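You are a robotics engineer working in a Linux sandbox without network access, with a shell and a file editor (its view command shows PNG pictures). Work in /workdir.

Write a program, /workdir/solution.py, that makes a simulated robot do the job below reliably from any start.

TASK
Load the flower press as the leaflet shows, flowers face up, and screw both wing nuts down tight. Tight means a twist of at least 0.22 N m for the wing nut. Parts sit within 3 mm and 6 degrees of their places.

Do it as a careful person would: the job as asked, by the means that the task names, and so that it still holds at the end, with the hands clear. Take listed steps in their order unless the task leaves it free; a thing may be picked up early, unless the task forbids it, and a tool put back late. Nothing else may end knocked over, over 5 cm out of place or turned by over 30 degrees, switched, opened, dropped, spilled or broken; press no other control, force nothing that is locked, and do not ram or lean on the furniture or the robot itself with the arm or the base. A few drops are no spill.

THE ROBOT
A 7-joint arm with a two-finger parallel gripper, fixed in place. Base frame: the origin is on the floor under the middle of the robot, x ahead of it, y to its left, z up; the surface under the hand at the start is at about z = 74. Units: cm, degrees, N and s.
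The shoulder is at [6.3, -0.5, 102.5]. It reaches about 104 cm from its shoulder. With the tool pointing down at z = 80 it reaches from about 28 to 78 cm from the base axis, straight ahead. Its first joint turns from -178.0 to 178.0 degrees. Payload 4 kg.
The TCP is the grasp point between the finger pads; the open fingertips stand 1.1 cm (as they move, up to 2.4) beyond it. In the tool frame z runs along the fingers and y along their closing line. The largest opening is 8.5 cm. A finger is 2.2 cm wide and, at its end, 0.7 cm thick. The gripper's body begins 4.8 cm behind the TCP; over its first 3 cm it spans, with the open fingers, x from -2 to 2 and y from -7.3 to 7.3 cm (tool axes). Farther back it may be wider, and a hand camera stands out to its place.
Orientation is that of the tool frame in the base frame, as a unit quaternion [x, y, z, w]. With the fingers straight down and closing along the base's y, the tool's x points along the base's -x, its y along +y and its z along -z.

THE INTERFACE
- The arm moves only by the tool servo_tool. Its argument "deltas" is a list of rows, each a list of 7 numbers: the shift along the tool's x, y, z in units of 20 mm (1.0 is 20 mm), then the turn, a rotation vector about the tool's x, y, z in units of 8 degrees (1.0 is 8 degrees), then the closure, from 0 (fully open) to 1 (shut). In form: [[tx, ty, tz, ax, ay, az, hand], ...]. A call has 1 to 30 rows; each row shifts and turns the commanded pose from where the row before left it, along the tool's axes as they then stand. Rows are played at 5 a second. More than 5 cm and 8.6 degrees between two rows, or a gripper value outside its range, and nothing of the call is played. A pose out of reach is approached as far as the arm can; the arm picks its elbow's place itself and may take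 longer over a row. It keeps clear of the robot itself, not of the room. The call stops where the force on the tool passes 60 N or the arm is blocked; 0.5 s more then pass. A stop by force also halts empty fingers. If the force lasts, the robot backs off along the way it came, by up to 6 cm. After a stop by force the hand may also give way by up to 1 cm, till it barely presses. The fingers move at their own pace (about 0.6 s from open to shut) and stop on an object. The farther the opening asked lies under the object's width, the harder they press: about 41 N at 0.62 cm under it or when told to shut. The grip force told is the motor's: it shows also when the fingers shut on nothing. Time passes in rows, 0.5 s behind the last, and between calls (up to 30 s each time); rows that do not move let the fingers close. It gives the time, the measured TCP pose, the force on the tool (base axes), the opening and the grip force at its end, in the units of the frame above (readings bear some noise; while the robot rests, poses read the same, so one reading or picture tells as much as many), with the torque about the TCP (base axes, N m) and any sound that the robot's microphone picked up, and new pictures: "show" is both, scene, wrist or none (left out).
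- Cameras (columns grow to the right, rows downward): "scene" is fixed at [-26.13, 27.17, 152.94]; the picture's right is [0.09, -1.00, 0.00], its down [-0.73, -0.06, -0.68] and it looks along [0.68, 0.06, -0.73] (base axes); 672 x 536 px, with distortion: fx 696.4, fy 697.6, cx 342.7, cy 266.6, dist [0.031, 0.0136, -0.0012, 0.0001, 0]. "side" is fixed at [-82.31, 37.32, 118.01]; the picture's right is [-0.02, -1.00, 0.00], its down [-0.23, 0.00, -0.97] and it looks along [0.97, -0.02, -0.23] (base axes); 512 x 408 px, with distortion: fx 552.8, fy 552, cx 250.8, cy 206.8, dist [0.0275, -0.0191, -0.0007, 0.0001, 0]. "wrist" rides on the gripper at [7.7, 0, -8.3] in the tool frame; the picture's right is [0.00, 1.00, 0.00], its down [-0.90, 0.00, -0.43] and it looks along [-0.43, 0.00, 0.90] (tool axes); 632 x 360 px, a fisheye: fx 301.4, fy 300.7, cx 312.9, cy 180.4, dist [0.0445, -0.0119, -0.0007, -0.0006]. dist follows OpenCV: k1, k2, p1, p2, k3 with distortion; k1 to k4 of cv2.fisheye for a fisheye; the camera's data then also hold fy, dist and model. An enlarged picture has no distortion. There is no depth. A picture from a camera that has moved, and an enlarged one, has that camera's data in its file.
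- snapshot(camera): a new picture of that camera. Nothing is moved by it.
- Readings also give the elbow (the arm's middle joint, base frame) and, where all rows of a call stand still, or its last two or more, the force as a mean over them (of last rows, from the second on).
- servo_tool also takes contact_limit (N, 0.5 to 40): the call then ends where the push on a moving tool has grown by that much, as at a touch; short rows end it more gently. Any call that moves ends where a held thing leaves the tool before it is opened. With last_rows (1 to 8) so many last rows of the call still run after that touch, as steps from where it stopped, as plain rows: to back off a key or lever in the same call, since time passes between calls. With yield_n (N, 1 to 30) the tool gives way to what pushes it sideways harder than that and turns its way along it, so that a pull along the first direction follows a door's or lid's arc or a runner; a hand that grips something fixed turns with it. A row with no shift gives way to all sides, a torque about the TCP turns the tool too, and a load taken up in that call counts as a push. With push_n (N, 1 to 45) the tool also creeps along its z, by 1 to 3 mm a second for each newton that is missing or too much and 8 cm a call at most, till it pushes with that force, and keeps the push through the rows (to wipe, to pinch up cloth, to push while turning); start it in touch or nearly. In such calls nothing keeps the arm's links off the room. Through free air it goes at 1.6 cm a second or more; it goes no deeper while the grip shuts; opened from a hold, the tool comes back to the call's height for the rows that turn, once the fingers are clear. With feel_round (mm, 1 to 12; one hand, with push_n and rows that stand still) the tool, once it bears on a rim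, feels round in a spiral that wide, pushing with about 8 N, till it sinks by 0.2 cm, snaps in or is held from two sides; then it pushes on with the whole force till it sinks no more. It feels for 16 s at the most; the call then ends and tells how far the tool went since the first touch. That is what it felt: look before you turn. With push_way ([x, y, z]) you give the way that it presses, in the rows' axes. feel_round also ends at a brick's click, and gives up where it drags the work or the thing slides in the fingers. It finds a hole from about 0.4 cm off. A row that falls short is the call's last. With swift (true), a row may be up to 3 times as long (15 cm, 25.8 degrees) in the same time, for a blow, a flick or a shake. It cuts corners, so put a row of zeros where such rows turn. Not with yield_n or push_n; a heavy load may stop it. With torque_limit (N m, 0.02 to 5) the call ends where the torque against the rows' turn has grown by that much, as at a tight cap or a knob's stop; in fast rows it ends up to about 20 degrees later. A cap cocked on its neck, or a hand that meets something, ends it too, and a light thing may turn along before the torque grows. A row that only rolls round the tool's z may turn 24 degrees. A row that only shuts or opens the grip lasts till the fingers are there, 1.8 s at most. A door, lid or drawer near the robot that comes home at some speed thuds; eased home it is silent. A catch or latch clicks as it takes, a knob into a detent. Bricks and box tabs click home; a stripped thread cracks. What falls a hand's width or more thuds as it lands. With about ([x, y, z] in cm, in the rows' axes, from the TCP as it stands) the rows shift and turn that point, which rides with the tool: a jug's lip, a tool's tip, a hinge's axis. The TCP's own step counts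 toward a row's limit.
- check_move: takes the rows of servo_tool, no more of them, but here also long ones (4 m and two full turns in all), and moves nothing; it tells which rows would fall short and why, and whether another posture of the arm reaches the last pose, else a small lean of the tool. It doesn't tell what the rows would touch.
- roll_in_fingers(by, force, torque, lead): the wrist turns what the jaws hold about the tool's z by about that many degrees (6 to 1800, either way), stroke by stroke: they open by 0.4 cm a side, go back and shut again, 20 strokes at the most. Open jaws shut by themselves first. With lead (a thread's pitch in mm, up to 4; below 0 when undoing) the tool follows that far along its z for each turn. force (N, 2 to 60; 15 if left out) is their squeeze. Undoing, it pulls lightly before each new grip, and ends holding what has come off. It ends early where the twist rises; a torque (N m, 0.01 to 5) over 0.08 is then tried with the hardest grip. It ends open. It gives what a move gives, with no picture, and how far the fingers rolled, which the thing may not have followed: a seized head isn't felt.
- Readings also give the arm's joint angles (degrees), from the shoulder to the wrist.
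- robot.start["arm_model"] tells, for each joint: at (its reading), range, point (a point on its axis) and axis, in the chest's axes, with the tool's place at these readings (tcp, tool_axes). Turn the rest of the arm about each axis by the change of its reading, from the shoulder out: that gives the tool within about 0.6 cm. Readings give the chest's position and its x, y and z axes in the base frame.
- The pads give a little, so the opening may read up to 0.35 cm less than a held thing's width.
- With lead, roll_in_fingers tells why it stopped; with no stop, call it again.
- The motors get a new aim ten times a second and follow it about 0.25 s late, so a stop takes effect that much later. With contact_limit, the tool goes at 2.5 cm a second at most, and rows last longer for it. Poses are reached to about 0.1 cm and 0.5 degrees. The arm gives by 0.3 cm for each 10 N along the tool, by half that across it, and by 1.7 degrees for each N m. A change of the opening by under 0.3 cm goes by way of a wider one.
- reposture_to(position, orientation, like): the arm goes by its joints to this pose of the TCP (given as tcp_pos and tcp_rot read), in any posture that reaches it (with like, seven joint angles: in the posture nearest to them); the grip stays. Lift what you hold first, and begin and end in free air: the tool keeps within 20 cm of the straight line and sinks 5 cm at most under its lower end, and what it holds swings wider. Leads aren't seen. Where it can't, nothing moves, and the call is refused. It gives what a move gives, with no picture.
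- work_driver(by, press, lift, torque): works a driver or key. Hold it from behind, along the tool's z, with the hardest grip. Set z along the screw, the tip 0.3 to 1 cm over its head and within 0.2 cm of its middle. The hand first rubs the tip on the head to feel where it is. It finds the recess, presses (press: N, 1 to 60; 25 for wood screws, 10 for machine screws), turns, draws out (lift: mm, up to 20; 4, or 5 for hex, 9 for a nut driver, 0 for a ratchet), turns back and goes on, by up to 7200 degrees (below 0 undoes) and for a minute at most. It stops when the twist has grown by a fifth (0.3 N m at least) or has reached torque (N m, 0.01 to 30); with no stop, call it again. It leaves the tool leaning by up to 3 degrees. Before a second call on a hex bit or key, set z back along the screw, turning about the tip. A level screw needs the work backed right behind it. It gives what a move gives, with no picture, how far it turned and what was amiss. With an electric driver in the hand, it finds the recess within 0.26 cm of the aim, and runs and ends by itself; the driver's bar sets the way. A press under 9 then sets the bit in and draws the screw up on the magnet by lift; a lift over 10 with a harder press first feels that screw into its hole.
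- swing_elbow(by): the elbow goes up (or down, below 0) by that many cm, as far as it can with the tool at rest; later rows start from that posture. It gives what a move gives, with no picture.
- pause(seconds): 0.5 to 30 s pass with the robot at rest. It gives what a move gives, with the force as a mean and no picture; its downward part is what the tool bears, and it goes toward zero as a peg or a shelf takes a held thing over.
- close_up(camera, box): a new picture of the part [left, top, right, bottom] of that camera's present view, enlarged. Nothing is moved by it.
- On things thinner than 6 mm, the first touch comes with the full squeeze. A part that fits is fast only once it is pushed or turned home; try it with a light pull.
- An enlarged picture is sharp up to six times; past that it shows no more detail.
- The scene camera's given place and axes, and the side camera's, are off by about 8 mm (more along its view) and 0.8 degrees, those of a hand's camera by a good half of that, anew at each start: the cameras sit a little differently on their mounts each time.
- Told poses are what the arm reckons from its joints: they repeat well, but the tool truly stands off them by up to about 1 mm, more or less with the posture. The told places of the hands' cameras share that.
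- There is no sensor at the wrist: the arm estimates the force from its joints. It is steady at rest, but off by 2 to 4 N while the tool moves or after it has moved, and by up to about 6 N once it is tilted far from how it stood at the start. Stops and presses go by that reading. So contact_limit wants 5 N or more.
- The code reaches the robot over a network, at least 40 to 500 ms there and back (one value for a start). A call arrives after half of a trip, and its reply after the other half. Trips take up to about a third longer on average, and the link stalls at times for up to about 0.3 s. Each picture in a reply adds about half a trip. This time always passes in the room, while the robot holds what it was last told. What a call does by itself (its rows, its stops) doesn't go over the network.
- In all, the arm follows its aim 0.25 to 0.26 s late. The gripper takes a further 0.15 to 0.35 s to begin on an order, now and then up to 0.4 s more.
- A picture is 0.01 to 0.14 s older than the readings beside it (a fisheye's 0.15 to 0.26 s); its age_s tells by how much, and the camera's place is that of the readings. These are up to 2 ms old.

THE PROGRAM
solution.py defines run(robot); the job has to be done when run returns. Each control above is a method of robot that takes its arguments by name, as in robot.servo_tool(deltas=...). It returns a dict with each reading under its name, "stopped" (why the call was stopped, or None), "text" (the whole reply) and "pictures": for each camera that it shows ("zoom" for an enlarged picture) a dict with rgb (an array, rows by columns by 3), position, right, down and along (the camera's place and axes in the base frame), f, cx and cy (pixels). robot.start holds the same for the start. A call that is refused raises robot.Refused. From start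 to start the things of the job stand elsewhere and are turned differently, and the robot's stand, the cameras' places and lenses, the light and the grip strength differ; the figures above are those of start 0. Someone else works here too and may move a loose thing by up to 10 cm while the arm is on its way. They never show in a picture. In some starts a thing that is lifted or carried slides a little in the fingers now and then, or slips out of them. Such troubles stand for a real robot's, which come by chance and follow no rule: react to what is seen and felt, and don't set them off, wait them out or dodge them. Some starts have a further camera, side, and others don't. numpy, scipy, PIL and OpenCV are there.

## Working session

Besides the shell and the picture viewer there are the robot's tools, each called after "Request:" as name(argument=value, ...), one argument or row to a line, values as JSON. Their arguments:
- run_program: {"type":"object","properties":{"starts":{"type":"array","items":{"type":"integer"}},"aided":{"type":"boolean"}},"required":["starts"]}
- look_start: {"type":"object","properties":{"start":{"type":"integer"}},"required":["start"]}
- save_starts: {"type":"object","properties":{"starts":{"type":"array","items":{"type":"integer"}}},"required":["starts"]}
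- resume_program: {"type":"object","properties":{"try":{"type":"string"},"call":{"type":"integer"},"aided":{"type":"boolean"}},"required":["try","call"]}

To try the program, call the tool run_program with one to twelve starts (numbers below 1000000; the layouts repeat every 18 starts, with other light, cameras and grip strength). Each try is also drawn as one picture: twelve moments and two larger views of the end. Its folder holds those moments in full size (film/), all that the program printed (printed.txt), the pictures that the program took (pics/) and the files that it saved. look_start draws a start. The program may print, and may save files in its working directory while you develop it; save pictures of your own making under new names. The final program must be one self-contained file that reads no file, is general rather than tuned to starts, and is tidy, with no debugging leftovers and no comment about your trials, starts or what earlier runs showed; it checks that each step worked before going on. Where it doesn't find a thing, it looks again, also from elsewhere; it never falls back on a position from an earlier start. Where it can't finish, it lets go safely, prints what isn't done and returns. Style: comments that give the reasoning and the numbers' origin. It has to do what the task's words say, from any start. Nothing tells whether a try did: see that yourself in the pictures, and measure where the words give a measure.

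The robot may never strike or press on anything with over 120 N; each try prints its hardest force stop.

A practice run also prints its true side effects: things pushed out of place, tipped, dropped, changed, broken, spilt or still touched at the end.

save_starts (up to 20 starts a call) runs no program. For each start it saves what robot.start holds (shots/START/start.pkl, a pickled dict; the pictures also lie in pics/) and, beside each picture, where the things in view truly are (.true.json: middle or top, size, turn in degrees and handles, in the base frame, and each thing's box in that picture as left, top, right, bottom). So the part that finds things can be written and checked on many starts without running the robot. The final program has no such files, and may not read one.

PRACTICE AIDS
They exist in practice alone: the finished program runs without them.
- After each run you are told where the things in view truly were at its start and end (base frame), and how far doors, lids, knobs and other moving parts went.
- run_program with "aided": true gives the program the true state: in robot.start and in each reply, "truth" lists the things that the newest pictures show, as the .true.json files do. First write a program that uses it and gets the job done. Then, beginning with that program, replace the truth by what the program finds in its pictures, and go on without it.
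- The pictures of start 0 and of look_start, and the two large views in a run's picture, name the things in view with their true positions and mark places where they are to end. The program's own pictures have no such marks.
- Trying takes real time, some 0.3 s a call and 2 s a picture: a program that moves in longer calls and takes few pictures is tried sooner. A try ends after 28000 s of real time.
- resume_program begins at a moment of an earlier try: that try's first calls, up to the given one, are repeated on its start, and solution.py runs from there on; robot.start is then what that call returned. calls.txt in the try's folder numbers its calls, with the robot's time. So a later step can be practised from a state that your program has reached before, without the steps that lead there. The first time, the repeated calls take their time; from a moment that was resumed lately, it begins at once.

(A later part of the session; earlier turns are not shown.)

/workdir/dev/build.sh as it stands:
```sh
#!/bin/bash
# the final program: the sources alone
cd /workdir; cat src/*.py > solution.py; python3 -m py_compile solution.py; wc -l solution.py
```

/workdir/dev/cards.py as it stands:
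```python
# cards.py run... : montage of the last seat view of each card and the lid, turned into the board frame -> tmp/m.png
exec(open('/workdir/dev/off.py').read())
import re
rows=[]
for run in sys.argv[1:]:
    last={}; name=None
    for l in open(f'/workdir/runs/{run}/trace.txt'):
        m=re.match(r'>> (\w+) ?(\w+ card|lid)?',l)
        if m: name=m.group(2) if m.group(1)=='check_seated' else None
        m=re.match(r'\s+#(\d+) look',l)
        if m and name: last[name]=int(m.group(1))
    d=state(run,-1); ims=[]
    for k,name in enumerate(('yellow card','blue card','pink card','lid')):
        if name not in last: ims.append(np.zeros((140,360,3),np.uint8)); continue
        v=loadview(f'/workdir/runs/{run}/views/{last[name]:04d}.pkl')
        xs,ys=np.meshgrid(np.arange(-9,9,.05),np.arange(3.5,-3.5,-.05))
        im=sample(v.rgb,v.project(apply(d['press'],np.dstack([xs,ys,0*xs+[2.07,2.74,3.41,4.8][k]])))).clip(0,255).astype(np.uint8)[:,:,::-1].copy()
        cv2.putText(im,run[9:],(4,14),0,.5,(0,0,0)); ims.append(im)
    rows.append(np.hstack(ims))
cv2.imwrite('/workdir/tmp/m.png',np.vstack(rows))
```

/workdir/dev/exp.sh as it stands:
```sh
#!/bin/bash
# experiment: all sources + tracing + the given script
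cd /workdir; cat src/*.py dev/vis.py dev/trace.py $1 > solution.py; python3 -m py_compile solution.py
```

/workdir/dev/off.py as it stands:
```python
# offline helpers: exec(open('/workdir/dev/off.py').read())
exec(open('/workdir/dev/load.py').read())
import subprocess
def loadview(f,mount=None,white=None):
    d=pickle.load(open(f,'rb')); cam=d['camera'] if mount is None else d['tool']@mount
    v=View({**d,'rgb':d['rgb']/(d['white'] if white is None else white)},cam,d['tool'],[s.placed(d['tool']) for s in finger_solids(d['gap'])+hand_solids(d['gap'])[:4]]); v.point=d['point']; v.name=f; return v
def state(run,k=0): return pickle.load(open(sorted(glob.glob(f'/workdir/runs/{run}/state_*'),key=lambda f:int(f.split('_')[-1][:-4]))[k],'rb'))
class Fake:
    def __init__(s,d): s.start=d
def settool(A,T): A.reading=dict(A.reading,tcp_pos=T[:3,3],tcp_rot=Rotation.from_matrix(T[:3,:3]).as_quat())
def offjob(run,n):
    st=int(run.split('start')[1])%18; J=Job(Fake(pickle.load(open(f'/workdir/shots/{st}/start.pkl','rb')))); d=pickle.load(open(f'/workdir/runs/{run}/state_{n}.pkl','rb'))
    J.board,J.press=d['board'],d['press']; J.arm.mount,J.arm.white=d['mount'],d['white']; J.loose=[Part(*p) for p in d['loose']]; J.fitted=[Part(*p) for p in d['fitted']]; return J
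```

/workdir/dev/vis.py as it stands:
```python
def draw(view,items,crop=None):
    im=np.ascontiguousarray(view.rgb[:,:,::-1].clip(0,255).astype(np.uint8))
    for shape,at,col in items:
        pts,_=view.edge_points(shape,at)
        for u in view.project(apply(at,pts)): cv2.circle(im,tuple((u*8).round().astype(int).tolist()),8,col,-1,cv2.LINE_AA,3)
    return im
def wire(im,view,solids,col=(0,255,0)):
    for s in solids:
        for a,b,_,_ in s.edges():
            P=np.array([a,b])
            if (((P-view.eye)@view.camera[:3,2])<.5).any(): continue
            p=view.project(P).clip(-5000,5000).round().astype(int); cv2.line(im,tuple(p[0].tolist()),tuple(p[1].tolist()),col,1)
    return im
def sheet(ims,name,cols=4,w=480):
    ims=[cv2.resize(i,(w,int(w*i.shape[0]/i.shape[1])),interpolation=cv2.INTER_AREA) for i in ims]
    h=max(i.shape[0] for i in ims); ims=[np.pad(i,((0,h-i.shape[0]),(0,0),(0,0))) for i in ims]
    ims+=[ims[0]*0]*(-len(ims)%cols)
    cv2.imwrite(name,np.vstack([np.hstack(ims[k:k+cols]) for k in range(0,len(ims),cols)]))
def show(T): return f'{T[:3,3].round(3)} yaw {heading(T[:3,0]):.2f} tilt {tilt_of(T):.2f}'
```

View /workdir/tmp/m.png

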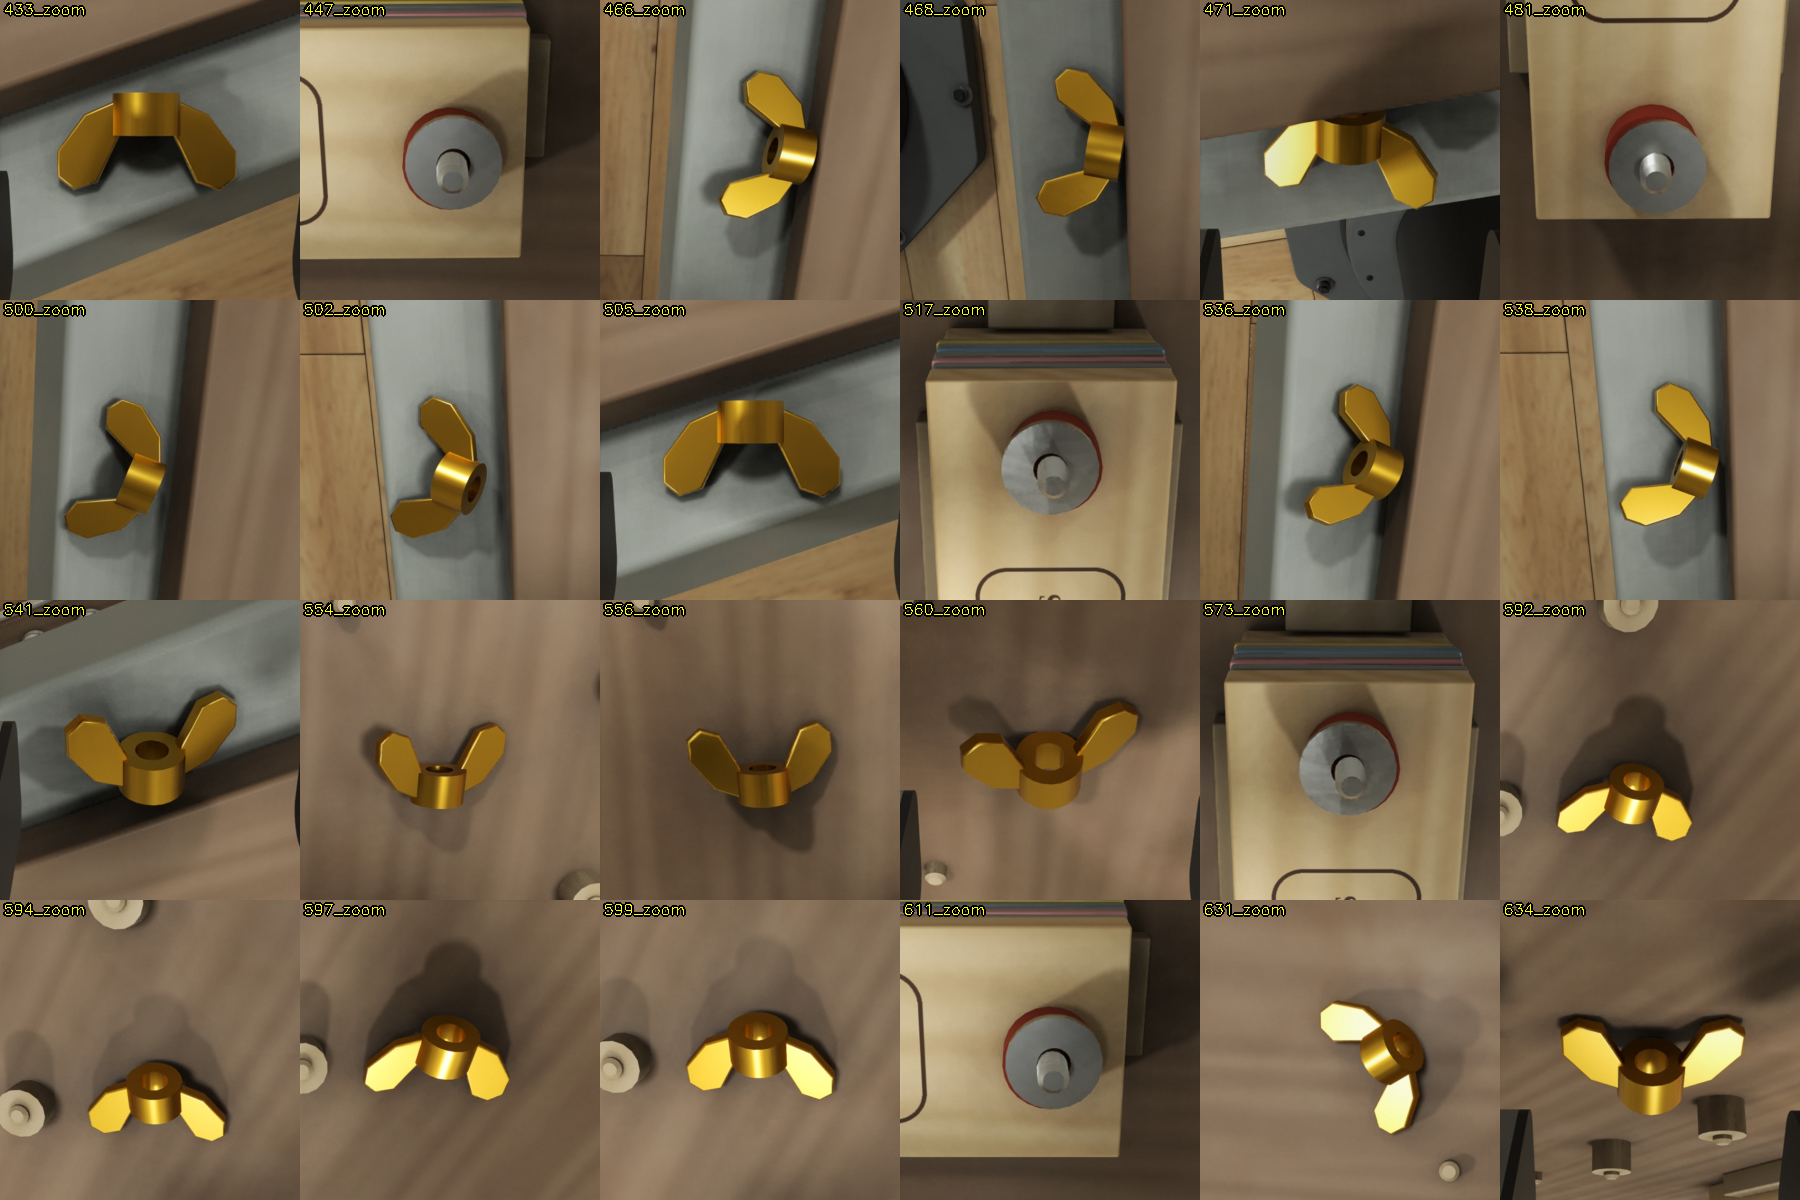

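```bash
cd /workdir && dev/exp.sh
```

```text
(no output)
```

Request:
run_program(
  starts=[154,172,190,208,226,244],
)

```text
start 154: the program ran to its end; ended at 1194 s after 603 calls; force stops 0; side effects: none; picture: runs/062_start154/film.png
truly, at the start (base frame, cm): felt pad middle [17.8, 53.2, 76.2], turned -45.0 degrees; yellow flower card middle [55.3, 27.0, 76.1], turned -45.0 degrees; felt pad middle [23.5, 58.8, 76.2], turned -45.0 degrees; blue flower card middle [49.6, 21.4, 76.1], turned -45.0 degrees; felt pad middle [29.1, 64.5, 76.2], turned -45.0 degrees; pink flower card middle [61.0, 32.7, 76.1], turned -45.0 degrees; felt pad middle [34.8, 70.1, 76.2], turned -45.0 degrees; press lid middle [66.6, 38.3, 76.5], turned -45.0 degrees; rubber buffer middle [40.0, 37.2, 75.6], turned 58.0 degrees; washer middle [37.6, 45.1, 76.2], turned 135.0 degrees; rubber buffer middle [35.9, 48.4, 75.6], turned -167.0 degrees; washer middle [41.6, 41.2, 76.2], turned 135.0 degrees; wing nut middle [39.5, 26.4, 76.1], turned -109.0 degrees; wing nut middle [25.2, 38.0, 74.5], turned -67.0 degrees
truly, at the end (base frame, cm): felt pad middle [46.4, 49.9, 78.9], turned -45.0 degrees; yellow flower card middle [46.4, 49.9, 77.1], turned -45.0 degrees; felt pad middle [46.5, 49.9, 78.2], turned -45.0 degrees; blue flower card middle [46.4, 49.9, 77.8], turned -45.0 degrees; felt pad middle [46.5, 49.9, 76.8], turned -45.0 degrees; pink flower card middle [46.4, 49.9, 78.5], turned -45.0 degrees; felt pad middle [46.4, 50.0, 77.5], turned -45.0 degrees; press lid middle [46.4, 50.0, 79.6], turned -45.0 degrees; rubber buffer middle [50.6, 45.8, 80.5], turned 48.0 degrees; washer middle [42.2, 54.1, 81.0], turned 140.0 degrees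; rubber buffer middle [42.2, 54.1, 80.5], turned -175.0 degrees; washer middle [50.5, 45.8, 81.0], turned 143.0 degrees; wing nut middle [42.2, 54.1, 82.0], turned -59.0 degrees; wing nut middle [50.5, 45.7, 82.0], turned 35.0 degrees; press base middle [46.4, 49.9, 78.5], turned -45.0 degrees; press board middle [49.9, 53.4, 75.1], turned -45.0 degrees
#425 Trying again: the arm stopped short (stopped in row 12: the held thing left the tool; the commanded pose is now the measured one).
#457 Trying again: the wing nut has slipped from the fingers.
#602 The press is loaded and both wing nuts are tight.
#603 end cpu 157

start 172: the program ran to its end; ended at 1167 s after 515 calls; force stops 0; side effects: none; picture: runs/062_start172/film.png
truly, at the start (base frame, cm): felt pad middle [17.8, 53.2, 76.2], turned -45.0 degrees; yellow flower card middle [55.3, 27.0, 76.1], turned -45.0 degrees; felt pad middle [23.5, 58.8, 76.2], turned -45.0 degrees; blue flower card middle [49.6, 21.4, 76.1], turned -45.0 degrees; felt pad middle [29.1, 64.5, 76.2], turned -45.0 degrees; pink flower card middle [61.0, 32.7, 76.1], turned -45.0 degrees; felt pad middle [34.8, 70.1, 76.2], turned -45.0 degrees; press lid middle [66.6, 38.3, 76.5], turned -45.0 degrees; rubber buffer middle [40.0, 37.2, 75.6], turned 58.0 degrees; washer middle [37.6, 45.1, 76.2], turned 135.0 degrees; rubber buffer middle [35.9, 48.4, 75.6], turned -167.0 degrees; washer middle [41.6, 41.2, 76.2], turned 135.0 degrees; wing nut middle [39.5, 26.4, 76.1], turned -109.0 degrees; wing nut middle [25.2, 38.0, 74.5], turned -67.0 degrees; press base middle [46.3, 49.9, 78.5], turned -45.0 degrees; press board middle [49.9, 53.4, 75.1], turned -45.0 degrees
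truly, at the end (base frame, cm): felt pad middle [46.3, 49.9, 78.9], turned -45.0 degrees; yellow flower card middle [46.4, 49.9, 77.1], turned -45.0 degrees; felt pad middle [46.3, 49.9, 78.2], turned -45.0 degrees; blue flower card middle [46.4, 49.9, 77.8], turned -45.0 degrees; felt pad middle [46.4, 49.8, 76.8], turned -45.0 degrees; pink flower card middle [46.4, 49.9, 78.5], turned -45.0 degrees; felt pad middle [46.4, 49.8, 77.5], turned -45.0 degrees; press lid middle [46.4, 49.9, 79.6], turned -45.0 degrees; rubber buffer middle [50.6, 45.8, 80.5], turned 46.0 degrees; washer middle [42.2, 54.0, 81.0], turned 135.0 degrees; rubber buffer middle [42.2, 54.1, 80.5], turned -176.0 degrees; washer middle [50.5, 45.7, 81.0], turned 137.0 degrees; wing nut middle [42.1, 54.1, 82.0], turned -33.0 degrees; wing nut middle [50.5, 45.7, 82.0], turned 144.0 degrees; press base middle [46.3, 49.9, 78.5], turned -45.0 degrees; press board middle [49.9, 53.4, 75.1], turned -45.0 degrees
#514 The press is loaded and both wing nuts are tight.
#515 end cpu 142

start 190: the program ran to its end; ended at 1448 s after 655 calls; force stops 0; side effects: none; picture: runs/062_start190/film.png
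truly, at the start (base frame, cm): felt pad middle [17.8, 53.2, 76.2], turned -45.0 degrees; yellow flower card middle [55.3, 27.0, 76.1], turned -45.0 degrees; felt pad middle [23.5, 58.8, 76.2], turned -45.0 degrees; blue flower card middle [49.6, 21.4, 76.1], turned -45.0 degrees; felt pad middle [29.1, 64.5, 76.2], turned -45.0 degrees; pink flower card middle [61.0, 32.7, 76.1], turned -45.0 degrees; felt pad middle [34.8, 70.1, 76.2], turned -45.0 degrees; press lid middle [66.6, 38.3, 76.5], turned -45.0 degrees; rubber buffer middle [40.0, 37.2, 75.6], turned 58.0 degrees; washer middle [37.6, 45.1, 76.2], turned 135.0 degrees; rubber buffer middle [35.9, 48.4, 75.6], turned -167.0 degrees; washer middle [41.6, 41.2, 76.2], turned 135.0 degrees; wing nut middle [39.5, 26.4, 76.1], turned -109.0 degrees; wing nut middle [25.2, 38.0, 74.5], turned -67.0 degrees; press base middle [46.3, 49.9, 78.5], turned -45.0 degrees; press board middle [49.9, 53.4, 75.1], turned -45.0 degrees
truly, at the end (base frame, cm): felt pad middle [46.3, 49.8, 78.9], turned -45.0 degrees; yellow flower card middle [46.3, 49.8, 77.1], turned -45.0 degrees; felt pad middle [46.2, 49.9, 78.2], turned -45.0 degrees; blue flower card middle [46.3, 49.9, 77.8], turned -45.0 degrees; felt pad middle [46.3, 49.9, 76.8], turned -45.0 degrees; pink flower card middle [46.2, 49.9, 78.5], turned -45.0 degrees; felt pad middle [46.3, 49.8, 77.5], turned -45.0 degrees; press lid middle [46.2, 49.9, 79.6], turned -45.0 degrees; rubber buffer middle [50.5, 45.8, 80.5], turned 68.0 degrees; washer middle [42.1, 54.0, 81.0], turned 119.0 degrees; rubber buffer middle [42.1, 54.0, 80.5], turned -174.0 degrees; washer middle [50.5, 45.7, 81.0], turned 143.0 degrees; wing nut middle [42.1, 54.1, 82.0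], turned -56.0 degrees; wing nut middle [50.5, 45.8, 82.0], turned 129.0 degrees; press base middle [46.3, 49.9, 78.5], turned -45.0 degrees; press board middle [49.8, 53.4, 75.1], turned -45.0 degrees
#410 Trying again: the wing nut has slipped from the fingers.
#446 Trying again: the wing nut has slipped from the fingers.
#513 Trying again: the arm stopped short (None).
#653 The press is loaded and both wing nuts are tight.
#654 end cpu 166

start 208: the program ran to its end; ended at 1474 s after 663 calls; force stops 0; side effects: none; picture: runs/062_start208/film.png
truly, at the start (base frame, cm): felt pad middle [17.8, 53.2, 76.2], turned -45.0 degrees; yellow flower card middle [55.3, 27.0, 76.1], turned -45.0 degrees; felt pad middle [23.5, 58.8, 76.2], turned -45.0 degrees; blue flower card middle [49.6, 21.4, 76.1], turned -45.0 degrees; felt pad middle [29.1, 64.5, 76.2], turned -45.0 degrees; pink flower card middle [61.0, 32.7, 76.1], turned -45.0 degrees; felt pad middle [34.8, 70.1, 76.2], turned -45.0 degrees; press lid middle [66.6, 38.3, 76.5], turned -45.0 degrees; rubber buffer middle [40.0, 37.2, 75.6], turned 58.0 degrees; washer middle [37.6, 45.1, 76.2], turned 135.0 degrees; rubber buffer middle [35.9, 48.4, 75.6], turned -167.0 degrees; washer middle [41.6, 41.2, 76.2], turned 135.0 degrees; wing nut middle [39.5, 26.4, 76.1], turned -109.0 degrees; wing nut middle [25.2, 38.0, 74.5], turned -67.0 degrees
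truly, at the end (base frame, cm): felt pad middle [46.3, 49.8, 78.9], turned -45.0 degrees; yellow flower card middle [46.4, 49.9, 77.1], turned -45.0 degrees; felt pad middle [46.4, 49.9, 78.2], turned -45.0 degrees; blue flower card middle [46.3, 49.9, 77.8], turned -44.0 degrees; felt pad middle [46.4, 49.9, 76.8], turned -45.0 degrees; pink flower card middle [46.4, 49.9, 78.5], turned -45.0 degrees; felt pad middle [46.4, 49.9, 77.5], turned -45.0 degrees; press lid middle [46.3, 49.8, 79.6], turned -45.0 degrees; rubber buffer middle [50.6, 45.8, 80.5], turned 46.0 degrees; washer middle [42.2, 54.0, 81.0], turned 139.0 degrees; rubber buffer middle [42.2, 54.0, 80.5], turned -176.0 degrees; washer middle [50.6, 45.8, 81.0], turned 141.0 degrees; wing nut middle [42.2, 54.0, 82.0], turned -58.0 degrees; wing nut middle [50.5, 45.7, 82.0], turned 127.0 degrees; press base middle [46.3, 49.9, 78.5], turned -45.0 degrees; press board middle [49.9, 53.4, 75.1], turned -45.0 degrees
#80 Trying again: the arm stopped short (stopped in row 5: the held thing left the tool; the commanded pose is now the measured one).
#114 Trying again: the yellow card lay badly and was pushed, so it has to be found anew.
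#142 Trying again: the yellow card has slipped from the fingers.
#662 The press is loaded and both wing nuts are tight.
#663 end cpu 297

start 226: the program ran to its end; ended at 1099 s after 521 calls; force stops 0; side effects: none; picture: runs/062_start226/film.png
truly, at the start (base frame, cm): felt pad middle [17.8, 53.2, 76.2], turned -45.0 degrees; yellow flower card middle [55.3, 27.0, 76.1], turned -45.0 degrees; felt pad middle [23.5, 58.8, 76.2], turned -45.0 degrees; blue flower card middle [49.6, 21.4, 76.1], turned -45.0 degrees; felt pad middle [29.1, 64.5, 76.2], turned -45.0 degrees; pink flower card middle [61.0, 32.7, 76.1], turned -45.0 degrees; felt pad middle [34.8, 70.1, 76.2], turned -45.0 degrees; press lid middle [66.6, 38.3, 76.5], turned -45.0 degrees; rubber buffer middle [40.0, 37.2, 75.6], turned 58.0 degrees; washer middle [37.6, 45.1, 76.2], turned 135.0 degrees; rubber buffer middle [35.9, 48.4, 75.6], turned -167.0 degrees; washer middle [41.6, 41.2, 76.2], turned 135.0 degrees; wing nut middle [39.5, 26.4, 76.1], turned -109.0 degrees; wing nut middle [25.2, 38.0, 74.5], turned -67.0 degrees
truly, at the end (base frame, cm): felt pad middle [46.3, 49.9, 78.9], turned -45.0 degrees; yellow flower card middle [46.3, 49.9, 77.1], turned -45.0 degrees; felt pad middle [46.4, 49.9, 78.2], turned -44.0 degrees; blue flower card middle [46.3, 49.9, 77.8], turned -45.0 degrees; felt pad middle [46.3, 50.0, 76.8], turned -45.0 degrees; pink flower card middle [46.4, 49.9, 78.5], turned -45.0 degrees; felt pad middle [46.3, 49.9, 77.5], turned -45.0 degrees; press lid middle [46.3, 49.9, 79.6], turned -45.0 degrees; rubber buffer middle [50.5, 45.8, 80.5], turned 44.0 degrees; washer middle [42.2, 54.1, 81.0], turned 141.0 degrees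; rubber buffer middle [42.2, 54.0, 80.5], turned -175.0 degrees; washer middle [50.5, 45.7, 81.0], turned 137.0 degrees; wing nut middle [42.1, 54.1, 82.0], turned -49.0 degrees; wing nut middle [50.5, 45.7, 82.0], turned 134.0 degrees; press base middle [46.3, 49.9, 78.5], turned -45.0 degrees; press board middle [49.9, 53.4, 75.1], turned -45.0 degrees
#520 The press is loaded and both wing nuts are tight.
#521 end cpu 142

start 244: the program ran to its end; ended at 1080 s after 566 calls; force stops 0; side effects: none; picture: runs/062_start244/film.png
truly, at the start (base frame, cm): felt pad middle [17.8, 53.2, 76.2], turned -45.0 degrees; yellow flower card middle [55.3, 27.0, 76.1], turned -45.0 degrees; felt pad middle [23.5, 58.8, 76.2], turned -45.0 degrees; blue flower card middle [49.6, 21.4, 76.1], turned -45.0 degrees; felt pad middle [29.1, 64.5, 76.2], turned -45.0 degrees; pink flower card middle [61.0, 32.7, 76.1], turned -45.0 degrees; felt pad middle [34.8, 70.1, 76.2], turned -45.0 degrees; press lid middle [66.6, 38.3, 76.5], turned -45.0 degrees; rubber buffer middle [40.0, 37.2, 75.6], turned 58.0 degrees; washer middle [37.6, 45.1, 76.2], turned 135.0 degrees; rubber buffer middle [35.9, 48.4, 75.6], turned -167.0 degrees; washer middle [41.6, 41.2, 76.2], turned 135.0 degrees; wing nut middle [39.5, 26.4, 76.1], turned -109.0 degrees; wing nut middle [25.2, 38.0, 74.5], turned -67.0 degrees
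truly, at the end (base frame, cm): felt pad middle [46.3, 50.1, 78.9], turned -45.0 degrees; yellow flower card middle [46.4, 49.9, 77.1], turned -45.0 degrees; felt pad middle [46.4, 50.0, 78.2], turned -45.0 degrees; blue flower card middle [46.3, 50.0, 77.8], turned -45.0 degrees; felt pad middle [46.3, 50.0, 76.8], turned -45.0 degrees; pink flower card middle [46.4, 50.0, 78.5], turned -45.0 degrees; felt pad middle [46.4, 49.9, 77.5], turned -45.0 degrees; press lid middle [46.4, 50.0, 79.6], turned -45.0 degrees; rubber buffer middle [50.5, 45.8, 80.5], turned 67.0 degrees; washer middle [42.2, 54.2, 81.0], turned 139.0 degrees; rubber buffer middle [42.2, 54.2, 80.5], turned -174.0 degrees; washer middle [50.6, 45.8, 81.0], turned 139.0 degrees; wing nut middle [42.2, 54.1, 82.0], turned 42.0 degrees; wing nut middle [50.5, 45.8, 82.0], turned 120.0 degrees; press base middle [46.3, 49.9, 78.5], turned -45.0 degrees; press board middle [49.9, 53.4, 75.1], turned -45.0 degrees
#311 Trying again: the arm stopped short (stopped in row 19: the held thing left the tool; the commanded pose is now the measured one).
#565 The press is loaded and both wing nuts are tight.
#566 end cpu 147
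```

```bash
cd /workdir && dev/build.sh; f=runs/062_start190/trace.txt; n=$(grep -n "^PRINT Trying again: the arm stopped short (None" $f | cut -d: -f1); sed -n "$((n-32)),$((n+12))p" $f | cut -c1-220; echo; for s in 154 172 190 208 226 244; do echo == $s; grep -E "^GRASP wing|^PRINT Try|>> (lay_down|shove|start_nut)" runs/062_start$s/trace.txt | cut -c1-190; done
```

```text
2130 solution.py
   #499 t1093.8 grip n=1  p[36.62, 40.19, 77.43] F[1.6, 0.2, 1.8] T[-0.08, 0.3, 0.14] gap 4.6 0.1 j[-33, 138, -24, -72, 26]  ['mean force: [1.55, 0.55, 2.46]']
   #500 t1096.1 follow n=7  p[35.28, 39.07, 79.35] F[1.4, 1.7, 0.0] T[-0.22, 0.35, -0.23] gap 4.6 0.0 j[-34, 142, -27, -72, 25]  ['mean force: [1.4, 1.92, 0.01]']
   #501 t1097.5 grip n=1  p[35.28, 39.07, 79.34] F[1.6, 1.7, -0.1] T[-0.23, 0.36, -0.19] gap 8.47 0.0 j[-34, 142, -27, -72, 25]  ['mean force: [1.61, 1.79, -0.07]']
>> inspect wing nut cpu 141
   #502 t1102.2 follow n=11  p[33.08, 41.58, 85.02] F[2.6, 1.8, 0.8] T[-0.26, 0.38, -0.01] gap 8.47 0.0 j[-53, 91, -137, -62, 133]  ['mean force: [2.54, 1.61, 0.87]']
   #503 look r=3.5
   #504 t1104.8 follow n=5  p[38.1, 36.66, 85.03] F[1.7, 0.2, 0.0] T[-0.08, 0.35, 0.04] gap 8.47 0.0 j[-54, 93, -136, -62, 140]  ['mean force: [1.96, 0.09, 0.41]']
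   #505 look r=3.5
FIT 173 best_pose wing nut share 0.91 at [  0.072 -12.153   0.104] yaw -179.90 tilt 0.56 moved [0.154 0.018 0.087] [-3.3  4.3  0.9]
FIT 174 best_pose wing nut share 0.91 at [  0.072 -12.153   0.105] yaw 0.10 tilt 0.57 moved [ 0.122 -0.008 -0.012] [ 2.7 -6.4  2.9]
FIT 175 best_pose wing nut share 0.92 at [  0.071 -12.153   0.105] yaw -179.90 tilt 0.56 moved [0.071 0.136 0.099] [-5.  -3.1 -1.2]
FIT 176 best_pose wing nut share 0.91 at [  0.072 -12.152   0.106] yaw 0.11 tilt 0.56 moved [-0.021  0.129 -0.066] [ 3.7  8.8 -2.8]
FIT 177 best_pose wing nut share 0.91 at [  0.071 -12.152   0.106] yaw -179.90 tilt 0.55 moved [ 0.178 -0.006  0.038] [-4.5  8.3  1.6]
FIT 178 best_pose wing nut share 0.91 at [  0.072 -12.153   0.104] yaw -179.90 tilt 0.56 moved [0.154 0.018 0.087] [-3.3  4.3  0.9]
FIT 179 best_pose wing nut share 0.93 at [  0.093 -12.179   0.012] yaw -179.86 tilt 0.42 moved [-0.003 -0.033 -0.092] [-0.2  0.   0. ]
FIT 180 best_pose wing nut share 0.95 at [  0.051 -12.178  -0.014] yaw -179.77 tilt 0.58 moved [-0.032 -0.004 -0.118] [-0.1  0.3  0.1]
>> take cpu 142
GRASP wing nut w 3.44 open 4.54 tool [  0.051 -12.178   2.845] yaw 90.23 tilt 180.00 roll 7 in hand [-0.    -0.     2.859] yaw -90.00 tilt 180.00 next 0.0
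   #506 t1108.2 grip n=1  p[38.1, 36.65, 85.04] F[1.5, 0.0, 0.2] T[-0.03, 0.22, 0.01] gap 4.6 0.0 j[-54, 93, -136, -62, 140]  ['mean force: [1.63, 0.05, 0.03]']
   #507 t1110.2 follow n=5  p[37.74, 41.24, 80.93] F[2.0, -1.1, 0.6] T[0.09, 0.31, -0.08] gap 4.6 0.0 j[-50, 88, -134, -60, 137]  ['mean force: [1.83, -0.87, 0.3]']
   #508 look r=2.8526332610638296
FIT 181 find_again wing nut share 0.95 at [  0.075 -12.178   0.008] yaw -179.73 tilt 0.45 moved [ 0.017 -0.016  0.022] [0.4 0.2 0. ]
FIT 182 find_again wing nut share 0.95 at [  0.075 -12.178   0.008] yaw -179.73 tilt 0.45 moved [ 0.017 -0.016  0.022] [0.4 0.2 0. ]
   #509 t1113.9 follow n=11 {'contact_limit': 7} p[37.78, 41.18, 78.24] F[2.3, -0.9, -0.3] T[0.03, 0.31, 0.15] gap 4.6 0.1 j[-48, 89, -132, -57, 136]  ['mean force: [2.22, -0.85, -0.39]']
   #510 t1115.4 settle n=3  p[37.72, 41.18, 78.08] F[2.1, -0.8, -0.1] T[-0.07, 0.27, 0.09] gap 4.6 0.2 j[-48, 89, -132, -57, 136]  ['mean force: [2.05, -0.81, -0.27]']
   #511 t1116.8 grip n=1  p[37.73, 41.18, 78.08] F[2.3, -0.7, -0.3] T[-0.17, 0.37, 0.13] gap 3.44 23.3 j[-48, 89, -132, -57, 136]  ['mean force: [2.12, -0.7, -0.22]']
   #512 t1118.7 follow n=5  p[37.69, 41.18, 79.59] F[1.7, -0.4, -0.3] T[-0.15, 0.19, -0.09] gap 3.44 23.4 j[-50, 89, -132, -58, 136]  ['mean force: [1.75, -0.46, -0.14]']
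>> thread_on 5.9 cpu 143
   #513 t1122.2 follow n=26  p[41.71, 42.59, 81.62] F[2.2, -0.9, 0.1] T[-0.09, 0.31, -0.02] gap 3.44 23.8 j[-95, 79, -96, -97, 175]  ['out of reach, approached as far as the arm can: row 8 (row 8: joint 7 at its end (1 i
!! thread_on: the arm stopped short (None)
!! fit_next: the arm stopped short (None)
!! try_again: the arm stopped short (None)
PRINT Trying again: the arm stopped short (None).
>> try_again 3 cpu 144
>> free_hand cpu 144
   #514 t1124.5 follow n=7  p[41.74, 42.54, 83.71] F[1.7, 0.9, 1.2] T[-0.29, 0.36, -0.05] gap 3.44 23.8 j[-100, 78, -95, -101, 175]  ['mean force: [1.83, 0.83, 1.25]']
   #515 look r=3.4
FIT 183 look_in_hand wing nut share 0.91 at [ 1.942 -8.311  5.614] yaw -131.75 tilt 0.36 moved [ 0.046  0.044 -0.024] [ 0.3 -0.1 -0.1]
>> lay_down True cpu 144
   #516 t1129.8 follow n=14  p[37.75, 41.42, 80.09] F[1.8, 0.2, 0.6] T[-0.15, 0.16, 0.06] gap 3.44 23.3 j[-96, 88, -94, -96, 119]  ['mean force: [1.98, 0.25, 0.6]']
   #517 t1132.5 follow n=9 {'contact_limit': 7} p[37.76, 41.37, 78.13] F[1.6, 0.7, 0.2] T[0.08, 0.13, 0.01] gap 3.44 23.8 j[-96, 89, -93, -95, 119]  ['mean force: [1.59, 0.66, 0.15]']
   #518 t1133.9 grip n=1  p[37.76, 41.37, 78.13] F[1.7, 0.7, 0.7] T[0.01, 0.13, 0.03] gap 4.52 0.0 j[-96, 89, -93, -95, 119]  ['mean force: [1.65, 0.63, 0.53]']
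   #519 t1136.4 follow n=8  p[37.75, 41.32, 81.11] F[2.0, 0.0, 0.6] T[-0.05, 0.25, 0.09] gap 4.52 0.1 j[-98, 88, -95, -98, 119]  ['mean force: [2.09, 0.1, 0.64]']
   #520 t1139.2 follow n=10  p[37.71, 41.33, 90.13] F[2.2, 0.3, 0.8] T[0.07, 0.3, -0.02] gap 4.52 0.1 j[-99, 82, -104, -100, 122]  ['mean force: [2.12, 0.11, 0.97]']
   #521 t1144.8 follow n=23  p[29.21, 30.29, 110.49] F[1.9, -1.1, 1.9] T[0.03, 0.35, -0.02] gap 4.52 0.0 j[-104, 84, -136, -104, 126]  ['mean force: [1.72, -0.95, 1.73]']

== 154
GRASP wing nut w 1.33 open 2.43 tool [ 11.791 -21.337   2.513] yaw 116.19 tilt 180.00 roll -33 in hand [0.   0.   2.52] yaw 0.00 tilt 180.00 next 0.0
>> start_nut -5.9 cpu 111
GRASP wing nut w 3.44 open 4.54 tool [ -7.028 -24.713   1.005] yaw 67.97 tilt 124.00 roll 87 in hand [ 0.325 -0.     2.673] yaw 90.00 tilt 119.46 next 2.5
>> lay_down cpu 124
PRINT Trying again: the arm stopped short (stopped in row 12: the held thing left the tool; the commanded pose is now the measured one).
GRASP wing nut w 3.31 open 4.41 tool [ -1.589 -19.687   2.332] yaw 105.34 tilt 152.00 roll -7 in hand [0.73  0.    2.307] yaw 80.18 tilt 116.83 next 2.5
PRINT Trying again: the wing nut has slipped from the fingers.
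GRASP wing nut w 3.36 open 4.46 tool [ -2.095 -19.527   2.422] yaw 101.46 tilt 152.00 roll -0 in hand [ 0.52  -0.     2.315] yaw 81.73 tilt 117.85 next 4.0
>> lay_down cpu 138
GRASP wing nut w 3.44 open 4.54 tool [  0.087 -13.989   2.84 ] yaw 61.48 tilt 180.00 roll 36 in hand [ 0.    -0.     2.859] yaw -90.00 tilt 180.00 next 0.0
>> start_nut 5.9 cpu 143
== 172
GRASP wing nut w 1.33 open 2.43 tool [ 11.764 -21.337   2.549] yaw 116.20 tilt 180.00 roll -33 in hand [ 0.   -0.    2.52] yaw 0.00 tilt 180.00 next 0.0
>> start_nut -5.9 cpu 110
GRASP wing nut w 3.44 open 4.54 tool [ -7.051 -24.71    1.012] yaw 67.84 tilt 124.00 roll 87 in hand [ 0.325 -0.     2.673] yaw 90.00 tilt 119.46 next 2.5
>> lay_down cpu 123
GRASP wing nut w 1.33 open 2.43 tool [  0.584 -14.505   2.556] yaw 113.49 tilt 180.00 roll -16 in hand [0.   0.   2.52] yaw -0.00 tilt 180.00 next 0.0
>> start_nut 5.9 cpu 128
== 190
GRASP wing nut w 1.33 open 2.43 tool [ 11.737 -21.326   2.521] yaw 116.17 tilt 180.00 roll -33 in hand [ 0.   -0.    2.52] yaw 0.00 tilt 180.00 next 0.0
>> start_nut -5.9 cpu 111
GRASP wing nut w 3.44 open 4.54 tool [ -7.106 -24.708   1.01 ] yaw 67.89 tilt 124.00 roll 87 in hand [0.326 0.    2.673] yaw 90.00 tilt 119.45 next 2.5
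PRINT Trying again: the wing nut has slipped from the fingers.
GRASP wing nut w 3.34 open 4.44 tool [ -7.011 -23.986   1.096] yaw -116.60 tilt 180.00 roll -134 in hand [-2.3    0.     1.588] yaw -89.90 tilt 89.71 next 10.0
PRINT Trying again: the wing nut has slipped from the fingers.
GRASP wing nut w 3.44 open 4.04 tool [ -7.298 -24.233   1.112] yaw 56.11 tilt 178.73 roll 53 in hand [1.898 0.    1.387] yaw 90.00 tilt 62.54 next 10.0
>> lay_down cpu 136
GRASP wing nut w 3.44 open 4.54 tool [  1.949 -13.916   2.41 ] yaw 1.49 tilt 138.00 roll 85 in hand [-0.451 -0.     2.37 ] yaw -90.00 tilt 105.51 next 3.0
>> lay_down cpu 140
GRASP wing nut w 3.44 open 4.54 tool [  0.051 -12.178   2.845] yaw 90.23 tilt 180.00 roll 7 in hand [-0.    -0.     2.859] yaw -90.00 tilt 180.00 next 0.0
PRINT Trying again: the arm stopped short (None).
>> lay_down True cpu 144
GRASP wing nut w 1.33 open 2.43 tool [ -0.059 -11.909   2.572] yaw -179.96 tilt 180.00 roll -82 in hand [0.   0.   2.52] yaw 180.00 tilt 180.00 next 0.0
>> start_nut 5.9 cpu 152
== 208
PRINT Trying again: the arm stopped short (stopped in row 5: the held thing left the tool; the commanded pose is now the measured one).
>> shove cpu 133
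PRINT Trying again: the yellow card lay badly and was pushed, so it has to be found anew.
PRINT Trying again: the yellow card has slipped from the fingers.
GRASP wing nut w 1.33 open 2.43 tool [ 11.746 -21.381   2.562] yaw 116.14 tilt 180.00 roll -33 in hand [ 0.   -0.    2.52] yaw -0.00 tilt 180.00 next 0.0
>> start_nut -5.9 cpu 265
GRASP wing nut w 3.44 open 4.54 tool [ -7.075 -24.755   1.083] yaw 67.49 tilt 124.00 roll 87 in hand [0.226 0.    2.672] yaw 90.00 tilt 119.42 next 2.5
>> lay_down cpu 279
GRASP wing nut w 1.33 open 2.43 tool [  0.016 -14.176   2.583] yaw 76.06 tilt 180.00 roll 22 in hand [0.   0.   2.52] yaw 180.00 tilt 180.00 next 0.0
>> start_nut 5.9 cpu 283
== 226
GRASP wing nut w 1.33 open 2.43 tool [ 11.698 -21.317   2.602] yaw 116.24 tilt 180.00 roll -33 in hand [0.   0.   2.52] yaw 0.00 tilt 180.00 next 0.0
>> start_nut -5.9 cpu 109
GRASP wing nut w 3.44 open 4.54 tool [ -7.131 -24.707   1.085] yaw 68.09 tilt 124.00 roll 87 in hand [ 0.326 -0.     2.672] yaw 90.00 tilt 119.40 next 2.5
>> lay_down cpu 123
GRASP wing nut w 1.33 open 2.43 tool [ -0.032 -13.948   2.593] yaw 54.89 tilt 180.00 roll 43 in hand [0.   0.   2.52] yaw -0.00 tilt 180.00 next 0.0
>> start_nut 5.9 cpu 127
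== 244
GRASP wing nut w 1.33 open 2.43 tool [ 11.74  -21.415   2.577] yaw 116.20 tilt 180.00 roll -33 in hand [0.   0.   2.52] yaw -0.00 tilt 180.00 next 0.0
PRINT Trying again: the arm stopped short (stopped in row 19: the held thing left the tool; the commanded pose is now the measured one).
GRASP wing nut w 3.44 open 4.54 tool [ 1.571 -8.619  2.918] yaw 119.73 tilt 180.00 roll -24 in hand [0.    0.    2.859] yaw -90.00 tilt 180.00 next 0.0
>> start_nut -5.9 cpu 115
GRASP wing nut w 3.44 open 4.54 tool [ -7.08  -24.785   1.013] yaw 67.95 tilt 124.00 roll 87 in hand [ 0.327 -0.     2.671] yaw 90.00 tilt 119.35 next 2.5
>> lay_down cpu 128
GRASP wing nut w 1.33 open 2.43 tool [  0.139 -14.219   2.587] yaw 85.39 tilt 180.00 roll 12 in hand [0.   0.   2.52] yaw 0.00 tilt 180.00 next 0.0
>> start_nut 5.9 cpu 132
```

```bash
cd /workdir && grep -E "^GRASP|^PUSH|^PRINT|^!!|>> (lay_down|shove|take|turn_over|note_fallen|check_seated|thread_on|try_again)" runs/062_start208/trace.txt | sed -n 5,60p | cut -c1-200; python3 dev/cards.py 062_start208 062_start154 062_start244 062_start190
```

```text
>> take cpu 81
GRASP yellow card w 5.00 open 6.10 tool [22.51  -9.814  2.458] yaw -179.90 tilt 180.00 roll -106 in hand [-0.     0.     1.695] yaw -180.00 tilt 180.00 next 0.0
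>> thread_on 0 cpu 84
!! thread_on: the arm stopped short (stopped in row 5: the held thing left the tool; the commanded pose is now the measured one)
!! fit_next: the arm stopped short (stopped in row 5: the held thing left the tool; the commanded pose is now the measured one)
PRINT Trying again: the arm stopped short (stopped in row 5: the held thing left the tool; the commanded pose is now the measured one).
>> try_again 1 cpu 84
>> check_seated yellow card 0 1 cpu 84
!! check_seated: the yellow card does not lie on its seat
>> note_fallen yellow card cpu 87
>> take cpu 116
GRASP none [21.411 -7.84   0.66 ] yaw 0.25 tilt 14.80
>> shove cpu 133
PUSH yellow card [21.439 -7.824  0.658] yaw 0.30 tilt 15.15 ('[30.34  -6.989  2.438] yaw -180.00 tilt 180.00', array([-6.,  0.,  0.]))
!! take: the yellow card lay badly and was pushed, so it has to be found anew
!! fit_next: the yellow card lay badly and was pushed, so it has to be found anew
!! try_again: the yellow card lay badly and was pushed, so it has to be found anew
PRINT Trying again: the yellow card lay badly and was pushed, so it has to be found anew.
>> try_again 2 cpu 134
>> check_seated yellow card 0 2 cpu 135
!! check_seated: the yellow card does not lie on its seat
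>> note_fallen yellow card cpu 136
>> take cpu 162
GRASP yellow card w 4.99 open 6.09 tool [13.17  -7.388  2.262] yaw -179.94 tilt 174.06 roll -97 in hand [-6.4   -0.019  1.698] yaw -180.00 tilt 172.00 next 0.0
!! take: the yellow card has slipped from the fingers
!! fit_next: the yellow card has slipped from the fingers
!! try_again: the yellow card has slipped from the fingers
PRINT Trying again: the yellow card has slipped from the fingers.
>> try_again 3 cpu 173
>> check_seated yellow card 0 3 cpu 173
!! check_seated: the yellow card does not lie on its seat
>> note_fallen yellow card cpu 190
>> take cpu 221
GRASP yellow card w 4.99 open 6.09 tool [13.205 -7.377  2.282] yaw 0.12 tilt 174.80 roll 83 in hand [6.4   0.019 1.698] yaw -0.00 tilt 172.00 next 0.0
>> thread_on 0 cpu 235
>> check_seated yellow card 0 0 cpu 236
>> take cpu 236
GRASP felt pad w 5.00 open 6.10 tool [-21.77    6.195   2.392] yaw 180.00 tilt 152.00 roll -58 in hand [-0.094  0.     1.722] yaw 180.00 tilt 152.00 next 0.0
>> thread_on 0 cpu 238
>> check_seated felt pad 0 0 cpu 239
>> take cpu 239
GRASP blue card w 5.00 open 6.10 tool [ 22.499 -17.786   2.534] yaw -179.99 tilt 180.00 roll -109 in hand [-0.     0.     1.695] yaw -180.00 tilt 180.00 next 0.0
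>> thread_on 0 cpu 242
>> check_seated blue card 0 0 cpu 243
>> take cpu 243
GRASP felt pad w 5.00 open 6.10 tool [-22.498  -9.809   2.504] yaw 179.99 tilt 180.00 roll -61 in hand [0.    0.    1.695] yaw -180.00 tilt 180.00 next 0.0
>> thread_on 0 cpu 245
>> check_seated felt pad 0 0 cpu 246
>> take cpu 246
GRASP pink card w 5.00 open 6.10 tool [22.505 -1.795  2.53 ] yaw -179.97 tilt 180.00 roll -104 in hand [0.    0.    1.695] yaw 180.00 tilt 180.00 next 0.0
>> thread_on 0 cpu 249
>> check_seated pink card 0 0 cpu 250
>> take cpu 250
GRASP felt pad w 5.00 open 6.10 tool [-22.497 -17.79    2.507] yaw 179.99 tilt 180.00 roll -57 in hand [ 0.    -0.     1.695] yaw -180.00 tilt 180.00 next 0.0
>> thread_on 0 cpu 253
>> check_seated felt pad 0 0 cpu 254
```

View /workdir/tmp/m.png

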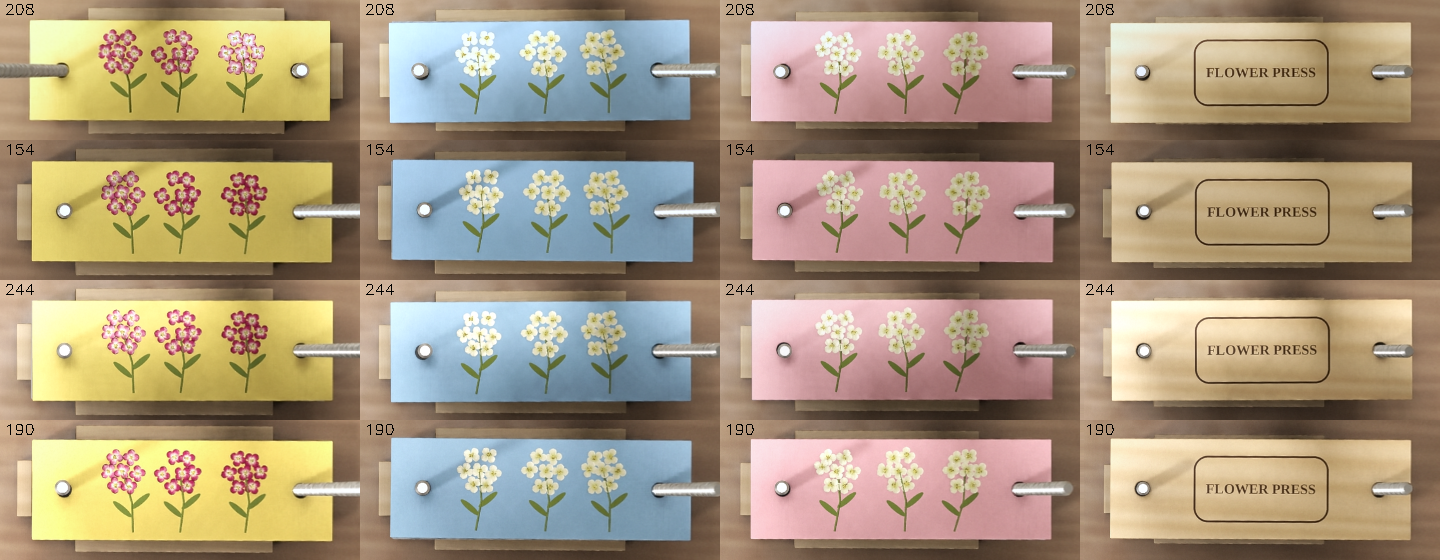

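```bash
cd /workdir; md5sum solution.py tmp/final_061.py; wc -l solution.py; diff -rq src tmp/src_060 && echo same_src; ls; python -m pyflakes solution.py 2>&1 | head; grep -n -i -E "open\(|imwrite|imread|pickle|truth|trace|debug" solution.py | head -20
```

```text
6a62a87ae9ff7b603b3aad8c599d0a37  solution.py
6a62a87ae9ff7b603b3aad8c599d0a37  tmp/final_061.py
2130 solution.py
same_src
__pycache__
dev
pics
runs
shots
solution.py
src
start0
tmp
python3.13: No module named pyflakes
```

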